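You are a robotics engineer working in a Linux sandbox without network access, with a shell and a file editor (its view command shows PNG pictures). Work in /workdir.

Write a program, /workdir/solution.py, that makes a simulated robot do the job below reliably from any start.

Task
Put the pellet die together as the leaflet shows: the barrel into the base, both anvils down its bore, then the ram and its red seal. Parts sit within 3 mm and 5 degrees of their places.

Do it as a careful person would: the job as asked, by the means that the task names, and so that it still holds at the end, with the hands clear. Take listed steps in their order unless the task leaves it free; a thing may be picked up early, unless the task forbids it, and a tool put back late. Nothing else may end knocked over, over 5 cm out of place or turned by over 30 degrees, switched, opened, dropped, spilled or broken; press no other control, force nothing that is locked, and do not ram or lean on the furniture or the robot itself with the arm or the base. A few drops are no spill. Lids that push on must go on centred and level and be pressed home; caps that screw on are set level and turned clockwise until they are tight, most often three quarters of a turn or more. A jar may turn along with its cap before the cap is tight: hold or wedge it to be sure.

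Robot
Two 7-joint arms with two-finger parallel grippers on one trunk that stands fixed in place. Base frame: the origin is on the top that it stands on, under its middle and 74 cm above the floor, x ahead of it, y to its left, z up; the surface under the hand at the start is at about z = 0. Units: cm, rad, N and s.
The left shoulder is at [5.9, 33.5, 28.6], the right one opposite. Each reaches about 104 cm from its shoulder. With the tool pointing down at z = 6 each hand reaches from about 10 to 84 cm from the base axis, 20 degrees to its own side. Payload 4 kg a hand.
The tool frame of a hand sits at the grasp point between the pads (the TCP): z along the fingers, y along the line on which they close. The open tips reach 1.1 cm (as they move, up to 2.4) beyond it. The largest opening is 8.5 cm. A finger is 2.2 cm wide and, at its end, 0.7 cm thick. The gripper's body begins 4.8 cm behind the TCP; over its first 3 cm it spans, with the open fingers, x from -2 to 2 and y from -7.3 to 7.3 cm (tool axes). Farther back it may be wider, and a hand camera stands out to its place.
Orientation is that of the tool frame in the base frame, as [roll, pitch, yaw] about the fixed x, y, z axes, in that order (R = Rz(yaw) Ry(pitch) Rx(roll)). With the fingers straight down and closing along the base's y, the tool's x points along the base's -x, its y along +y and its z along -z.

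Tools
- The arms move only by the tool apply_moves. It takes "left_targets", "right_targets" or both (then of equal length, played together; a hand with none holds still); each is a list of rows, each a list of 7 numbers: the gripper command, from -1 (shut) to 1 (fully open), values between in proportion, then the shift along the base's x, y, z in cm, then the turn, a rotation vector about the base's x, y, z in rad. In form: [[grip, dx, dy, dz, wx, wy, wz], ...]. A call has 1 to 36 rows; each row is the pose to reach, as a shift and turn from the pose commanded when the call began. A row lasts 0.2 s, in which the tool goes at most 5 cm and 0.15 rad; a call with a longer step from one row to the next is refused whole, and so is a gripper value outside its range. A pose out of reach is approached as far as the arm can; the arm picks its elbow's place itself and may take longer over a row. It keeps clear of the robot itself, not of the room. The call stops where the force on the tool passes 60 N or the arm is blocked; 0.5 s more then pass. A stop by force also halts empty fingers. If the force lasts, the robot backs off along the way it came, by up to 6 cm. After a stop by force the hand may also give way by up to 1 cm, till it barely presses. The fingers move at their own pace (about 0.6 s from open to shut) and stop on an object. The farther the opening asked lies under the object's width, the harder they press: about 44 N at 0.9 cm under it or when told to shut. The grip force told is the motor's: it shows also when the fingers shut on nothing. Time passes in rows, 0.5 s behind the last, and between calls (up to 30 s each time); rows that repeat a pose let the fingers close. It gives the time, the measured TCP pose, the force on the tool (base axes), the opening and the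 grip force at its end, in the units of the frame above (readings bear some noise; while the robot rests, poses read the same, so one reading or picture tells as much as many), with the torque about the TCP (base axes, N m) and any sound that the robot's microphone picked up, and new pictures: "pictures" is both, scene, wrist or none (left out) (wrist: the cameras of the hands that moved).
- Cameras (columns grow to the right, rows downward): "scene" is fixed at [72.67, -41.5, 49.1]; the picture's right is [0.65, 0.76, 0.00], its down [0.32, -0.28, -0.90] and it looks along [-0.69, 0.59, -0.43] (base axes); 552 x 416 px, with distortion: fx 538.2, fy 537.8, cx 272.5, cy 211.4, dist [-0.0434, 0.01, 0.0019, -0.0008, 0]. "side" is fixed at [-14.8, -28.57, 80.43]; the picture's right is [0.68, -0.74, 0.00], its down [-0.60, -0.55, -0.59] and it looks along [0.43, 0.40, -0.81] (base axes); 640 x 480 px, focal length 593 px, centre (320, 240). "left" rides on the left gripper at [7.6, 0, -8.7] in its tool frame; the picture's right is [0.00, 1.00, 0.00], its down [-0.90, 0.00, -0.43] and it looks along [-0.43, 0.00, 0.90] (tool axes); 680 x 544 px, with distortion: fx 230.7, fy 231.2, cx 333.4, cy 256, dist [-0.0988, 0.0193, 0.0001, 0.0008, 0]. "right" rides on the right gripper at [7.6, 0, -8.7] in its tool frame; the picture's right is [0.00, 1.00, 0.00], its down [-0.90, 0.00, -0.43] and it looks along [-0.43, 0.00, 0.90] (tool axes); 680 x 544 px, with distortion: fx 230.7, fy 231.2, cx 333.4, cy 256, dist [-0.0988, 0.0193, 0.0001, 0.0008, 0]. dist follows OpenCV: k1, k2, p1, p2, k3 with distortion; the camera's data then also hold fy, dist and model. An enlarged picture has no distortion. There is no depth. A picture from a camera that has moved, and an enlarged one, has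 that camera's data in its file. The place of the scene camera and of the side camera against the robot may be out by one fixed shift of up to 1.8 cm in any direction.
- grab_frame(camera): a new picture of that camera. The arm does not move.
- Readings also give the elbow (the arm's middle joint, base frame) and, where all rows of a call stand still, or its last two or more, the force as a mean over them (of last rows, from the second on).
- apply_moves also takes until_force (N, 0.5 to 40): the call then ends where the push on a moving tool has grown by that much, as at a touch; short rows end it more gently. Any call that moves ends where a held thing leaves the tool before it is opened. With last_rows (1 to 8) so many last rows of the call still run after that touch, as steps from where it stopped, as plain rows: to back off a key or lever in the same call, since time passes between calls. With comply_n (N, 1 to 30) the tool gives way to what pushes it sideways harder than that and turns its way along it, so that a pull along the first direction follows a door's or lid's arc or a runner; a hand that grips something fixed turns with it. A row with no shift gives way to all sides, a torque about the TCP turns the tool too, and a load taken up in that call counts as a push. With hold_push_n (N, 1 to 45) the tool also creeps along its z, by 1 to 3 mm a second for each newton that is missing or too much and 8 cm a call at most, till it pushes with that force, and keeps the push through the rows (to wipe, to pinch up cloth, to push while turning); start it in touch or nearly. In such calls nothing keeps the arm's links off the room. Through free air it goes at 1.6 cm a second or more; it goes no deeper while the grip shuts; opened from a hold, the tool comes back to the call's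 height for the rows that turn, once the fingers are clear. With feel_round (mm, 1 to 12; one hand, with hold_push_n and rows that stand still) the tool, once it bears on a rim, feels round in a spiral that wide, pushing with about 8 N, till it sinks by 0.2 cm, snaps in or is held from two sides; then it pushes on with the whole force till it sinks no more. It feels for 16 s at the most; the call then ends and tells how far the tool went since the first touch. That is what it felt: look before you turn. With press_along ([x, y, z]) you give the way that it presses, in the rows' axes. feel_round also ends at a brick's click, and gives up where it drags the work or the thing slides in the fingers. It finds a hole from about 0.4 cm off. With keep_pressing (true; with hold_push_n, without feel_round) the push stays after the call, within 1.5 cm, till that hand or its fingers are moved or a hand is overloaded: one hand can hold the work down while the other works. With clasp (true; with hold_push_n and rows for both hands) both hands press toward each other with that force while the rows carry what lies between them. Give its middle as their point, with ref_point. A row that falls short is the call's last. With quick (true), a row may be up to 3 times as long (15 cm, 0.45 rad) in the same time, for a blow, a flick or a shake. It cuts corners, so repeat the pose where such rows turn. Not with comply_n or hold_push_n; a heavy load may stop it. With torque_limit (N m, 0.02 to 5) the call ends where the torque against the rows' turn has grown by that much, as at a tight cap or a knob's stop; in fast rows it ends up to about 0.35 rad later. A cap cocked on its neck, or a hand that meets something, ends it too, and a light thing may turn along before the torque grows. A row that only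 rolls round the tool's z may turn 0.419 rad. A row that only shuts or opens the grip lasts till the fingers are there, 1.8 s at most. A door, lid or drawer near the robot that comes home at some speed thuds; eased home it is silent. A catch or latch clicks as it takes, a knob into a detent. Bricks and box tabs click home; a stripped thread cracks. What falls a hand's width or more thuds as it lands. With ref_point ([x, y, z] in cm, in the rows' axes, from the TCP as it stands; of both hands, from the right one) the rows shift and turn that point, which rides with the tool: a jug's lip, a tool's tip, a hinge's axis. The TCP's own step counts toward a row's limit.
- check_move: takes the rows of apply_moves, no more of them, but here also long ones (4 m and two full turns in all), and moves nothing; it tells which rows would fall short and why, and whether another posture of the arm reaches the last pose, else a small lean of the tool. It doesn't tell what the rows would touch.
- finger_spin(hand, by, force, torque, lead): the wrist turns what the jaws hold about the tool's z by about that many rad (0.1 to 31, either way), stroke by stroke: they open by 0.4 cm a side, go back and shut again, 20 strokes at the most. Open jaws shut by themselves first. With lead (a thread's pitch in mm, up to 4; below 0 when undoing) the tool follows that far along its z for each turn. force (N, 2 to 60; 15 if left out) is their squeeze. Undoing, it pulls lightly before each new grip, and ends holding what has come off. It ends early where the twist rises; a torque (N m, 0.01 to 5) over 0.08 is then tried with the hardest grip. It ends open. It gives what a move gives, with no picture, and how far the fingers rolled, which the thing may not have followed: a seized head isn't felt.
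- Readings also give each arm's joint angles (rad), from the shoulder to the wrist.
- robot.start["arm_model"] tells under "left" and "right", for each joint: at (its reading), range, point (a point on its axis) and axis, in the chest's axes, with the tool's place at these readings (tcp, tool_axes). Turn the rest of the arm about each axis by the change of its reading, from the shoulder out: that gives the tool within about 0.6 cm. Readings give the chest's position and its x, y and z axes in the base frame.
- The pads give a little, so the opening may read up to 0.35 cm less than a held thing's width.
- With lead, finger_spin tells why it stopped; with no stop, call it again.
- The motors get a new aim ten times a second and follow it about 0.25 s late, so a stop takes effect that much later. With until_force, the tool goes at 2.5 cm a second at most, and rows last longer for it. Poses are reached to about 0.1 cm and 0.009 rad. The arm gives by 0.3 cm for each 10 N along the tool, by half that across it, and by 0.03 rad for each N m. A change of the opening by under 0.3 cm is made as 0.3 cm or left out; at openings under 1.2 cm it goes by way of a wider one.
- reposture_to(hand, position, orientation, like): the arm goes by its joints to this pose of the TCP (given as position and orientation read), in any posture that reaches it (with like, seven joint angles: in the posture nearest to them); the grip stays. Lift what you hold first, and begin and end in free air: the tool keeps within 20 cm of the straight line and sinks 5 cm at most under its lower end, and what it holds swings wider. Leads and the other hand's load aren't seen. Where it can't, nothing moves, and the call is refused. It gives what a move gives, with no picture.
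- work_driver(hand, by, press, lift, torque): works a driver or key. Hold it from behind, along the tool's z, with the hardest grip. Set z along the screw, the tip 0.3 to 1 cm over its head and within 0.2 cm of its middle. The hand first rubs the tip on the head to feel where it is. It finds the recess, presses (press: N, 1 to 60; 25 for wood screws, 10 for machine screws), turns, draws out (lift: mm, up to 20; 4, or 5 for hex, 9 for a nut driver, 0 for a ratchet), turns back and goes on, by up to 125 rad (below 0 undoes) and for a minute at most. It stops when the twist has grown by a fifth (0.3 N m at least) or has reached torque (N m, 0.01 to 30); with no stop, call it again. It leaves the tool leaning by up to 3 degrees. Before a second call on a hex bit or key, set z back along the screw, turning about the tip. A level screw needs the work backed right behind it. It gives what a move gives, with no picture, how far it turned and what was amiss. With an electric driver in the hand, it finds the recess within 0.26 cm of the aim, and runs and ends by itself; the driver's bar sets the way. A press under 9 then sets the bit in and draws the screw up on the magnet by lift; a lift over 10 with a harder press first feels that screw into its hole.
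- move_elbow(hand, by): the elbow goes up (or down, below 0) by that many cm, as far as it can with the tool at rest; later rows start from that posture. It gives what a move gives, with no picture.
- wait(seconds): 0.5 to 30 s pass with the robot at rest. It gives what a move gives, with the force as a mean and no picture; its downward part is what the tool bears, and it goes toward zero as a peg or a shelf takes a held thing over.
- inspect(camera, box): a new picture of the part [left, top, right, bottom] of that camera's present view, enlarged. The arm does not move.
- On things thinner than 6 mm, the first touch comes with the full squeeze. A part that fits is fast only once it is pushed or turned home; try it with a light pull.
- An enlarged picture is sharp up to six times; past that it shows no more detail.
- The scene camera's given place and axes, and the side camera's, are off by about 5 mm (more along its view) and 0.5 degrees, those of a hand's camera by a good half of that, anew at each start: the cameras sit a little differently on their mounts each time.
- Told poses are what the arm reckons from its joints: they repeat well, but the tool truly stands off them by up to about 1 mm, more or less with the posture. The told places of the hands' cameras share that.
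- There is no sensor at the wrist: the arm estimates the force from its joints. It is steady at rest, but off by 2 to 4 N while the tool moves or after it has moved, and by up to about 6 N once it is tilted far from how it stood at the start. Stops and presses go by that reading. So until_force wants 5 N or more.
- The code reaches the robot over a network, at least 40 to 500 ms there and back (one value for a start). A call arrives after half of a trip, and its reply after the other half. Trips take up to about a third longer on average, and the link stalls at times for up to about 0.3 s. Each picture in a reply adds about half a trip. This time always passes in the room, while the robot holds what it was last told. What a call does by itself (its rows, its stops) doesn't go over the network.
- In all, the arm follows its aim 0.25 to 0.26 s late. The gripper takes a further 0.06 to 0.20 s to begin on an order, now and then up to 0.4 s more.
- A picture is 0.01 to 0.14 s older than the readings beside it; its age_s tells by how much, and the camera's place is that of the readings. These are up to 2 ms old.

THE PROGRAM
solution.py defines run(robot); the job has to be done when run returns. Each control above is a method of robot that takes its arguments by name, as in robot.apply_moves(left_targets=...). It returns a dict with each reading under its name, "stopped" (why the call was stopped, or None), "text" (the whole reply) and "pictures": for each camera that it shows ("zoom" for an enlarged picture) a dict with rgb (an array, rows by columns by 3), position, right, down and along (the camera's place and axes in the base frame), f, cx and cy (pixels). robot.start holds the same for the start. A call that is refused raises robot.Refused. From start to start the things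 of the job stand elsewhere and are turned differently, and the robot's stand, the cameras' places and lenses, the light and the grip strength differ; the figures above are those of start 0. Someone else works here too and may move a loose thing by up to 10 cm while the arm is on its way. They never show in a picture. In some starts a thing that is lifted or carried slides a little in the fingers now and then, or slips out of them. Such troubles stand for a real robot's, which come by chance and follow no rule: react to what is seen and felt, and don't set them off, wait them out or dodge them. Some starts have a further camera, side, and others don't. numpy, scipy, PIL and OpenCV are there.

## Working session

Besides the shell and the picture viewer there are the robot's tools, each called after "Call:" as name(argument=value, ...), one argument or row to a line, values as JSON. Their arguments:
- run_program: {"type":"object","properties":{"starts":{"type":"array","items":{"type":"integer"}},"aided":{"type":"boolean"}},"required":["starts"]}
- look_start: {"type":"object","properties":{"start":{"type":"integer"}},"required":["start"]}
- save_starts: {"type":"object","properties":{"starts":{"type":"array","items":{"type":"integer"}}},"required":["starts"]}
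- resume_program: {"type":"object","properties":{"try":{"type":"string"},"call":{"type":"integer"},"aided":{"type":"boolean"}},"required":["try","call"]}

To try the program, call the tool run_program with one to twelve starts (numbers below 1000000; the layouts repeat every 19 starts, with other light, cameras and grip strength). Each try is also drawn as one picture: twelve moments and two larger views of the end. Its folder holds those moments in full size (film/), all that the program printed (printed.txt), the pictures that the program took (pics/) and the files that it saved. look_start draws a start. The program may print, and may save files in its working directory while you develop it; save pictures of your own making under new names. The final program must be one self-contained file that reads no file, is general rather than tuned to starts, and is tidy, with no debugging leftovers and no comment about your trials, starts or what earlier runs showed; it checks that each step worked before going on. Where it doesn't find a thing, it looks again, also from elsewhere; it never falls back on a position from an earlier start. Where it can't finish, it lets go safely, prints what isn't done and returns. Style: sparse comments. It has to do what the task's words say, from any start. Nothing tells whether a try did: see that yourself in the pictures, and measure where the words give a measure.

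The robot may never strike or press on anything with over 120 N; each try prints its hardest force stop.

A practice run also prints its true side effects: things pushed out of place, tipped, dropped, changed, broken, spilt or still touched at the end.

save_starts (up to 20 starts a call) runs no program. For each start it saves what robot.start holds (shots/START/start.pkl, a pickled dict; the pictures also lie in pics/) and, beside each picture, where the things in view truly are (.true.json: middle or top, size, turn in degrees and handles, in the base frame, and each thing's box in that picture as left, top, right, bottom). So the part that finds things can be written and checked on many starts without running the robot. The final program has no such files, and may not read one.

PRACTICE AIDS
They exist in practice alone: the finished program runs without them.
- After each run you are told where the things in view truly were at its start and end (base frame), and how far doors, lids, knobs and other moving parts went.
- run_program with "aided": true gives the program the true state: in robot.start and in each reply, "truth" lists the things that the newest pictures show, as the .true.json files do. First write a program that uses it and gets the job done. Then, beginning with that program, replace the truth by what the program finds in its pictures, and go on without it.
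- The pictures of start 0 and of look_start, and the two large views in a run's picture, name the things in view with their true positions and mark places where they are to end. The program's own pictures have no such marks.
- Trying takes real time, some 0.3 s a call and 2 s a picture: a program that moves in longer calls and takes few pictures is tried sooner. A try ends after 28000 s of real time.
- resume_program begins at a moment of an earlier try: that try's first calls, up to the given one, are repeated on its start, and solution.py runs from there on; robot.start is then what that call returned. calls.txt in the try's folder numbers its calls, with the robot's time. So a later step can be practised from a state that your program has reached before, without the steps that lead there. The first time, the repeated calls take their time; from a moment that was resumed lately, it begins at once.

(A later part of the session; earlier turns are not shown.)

View /workdir/v/b.png

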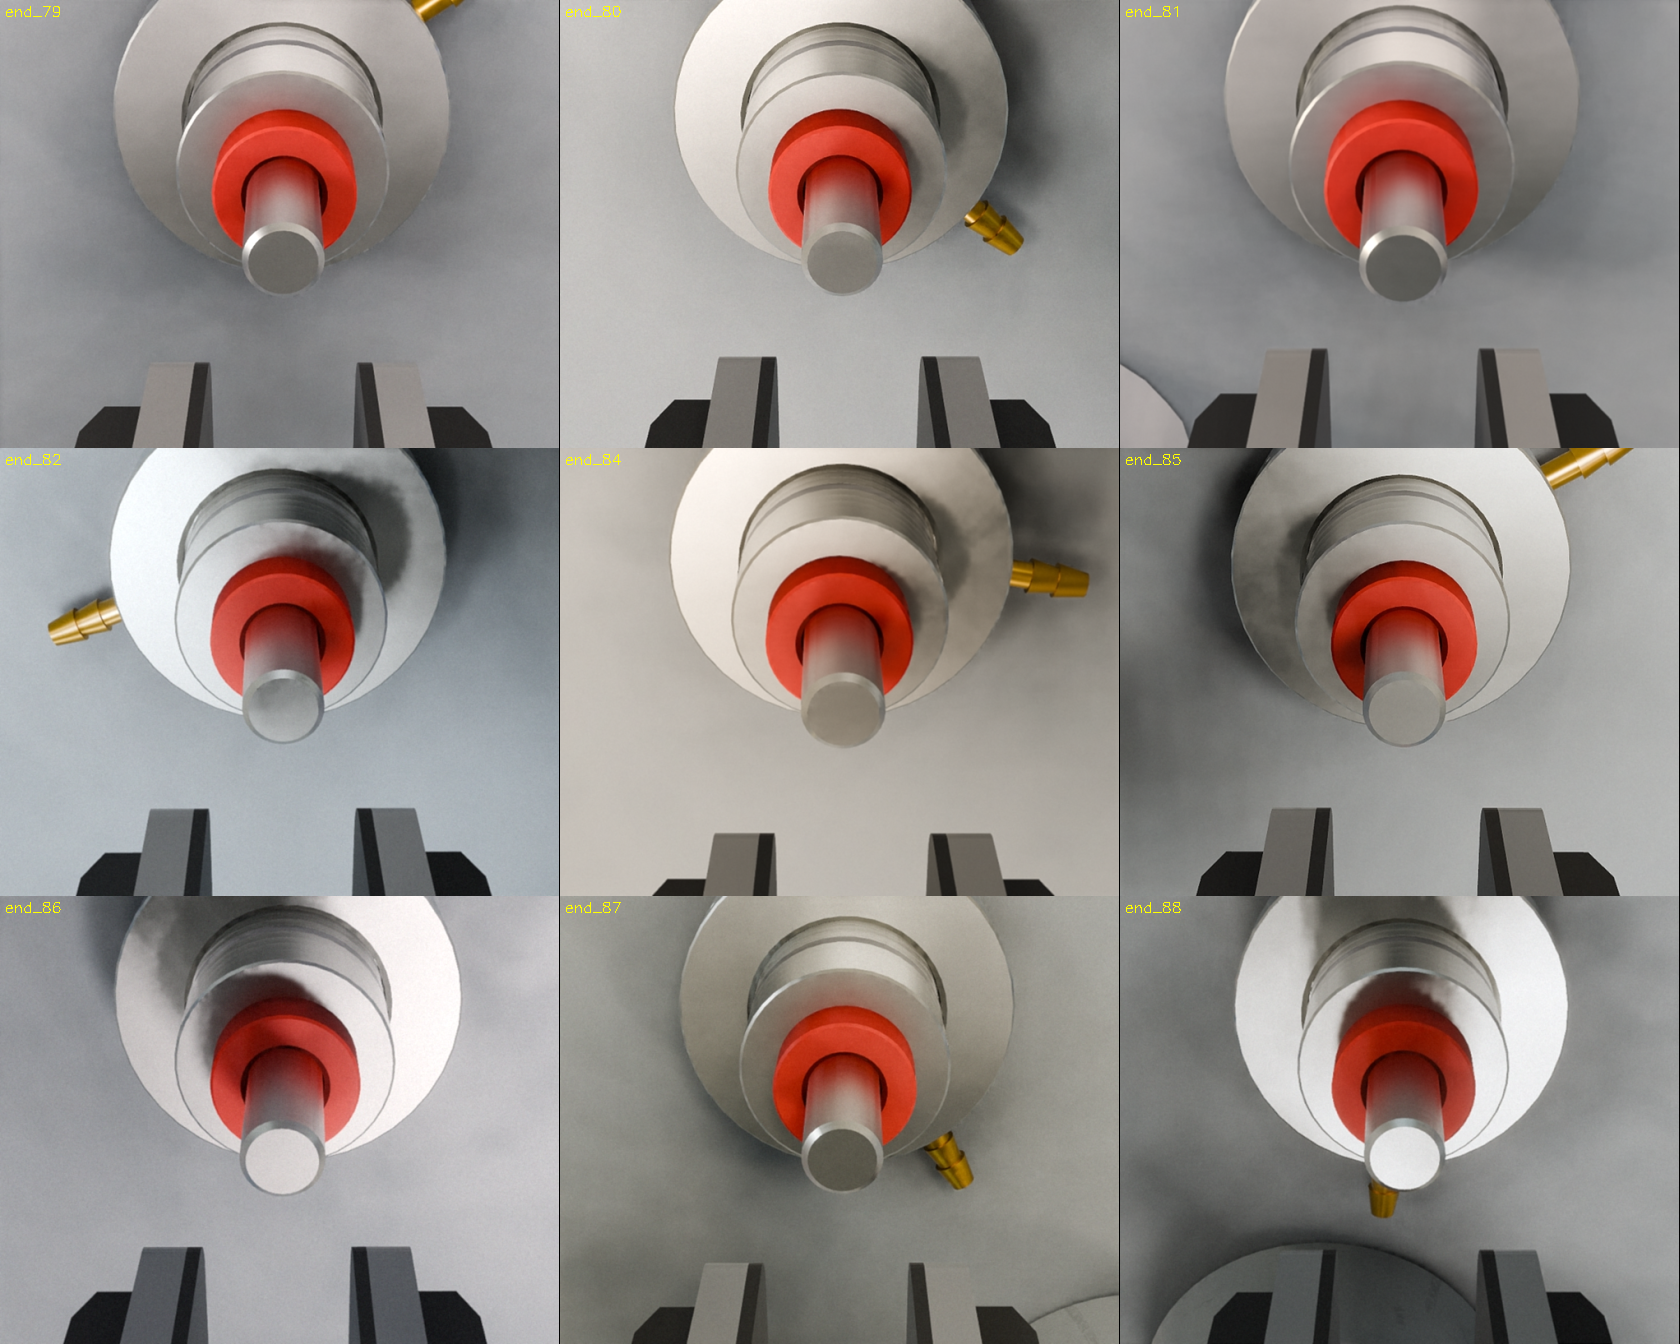

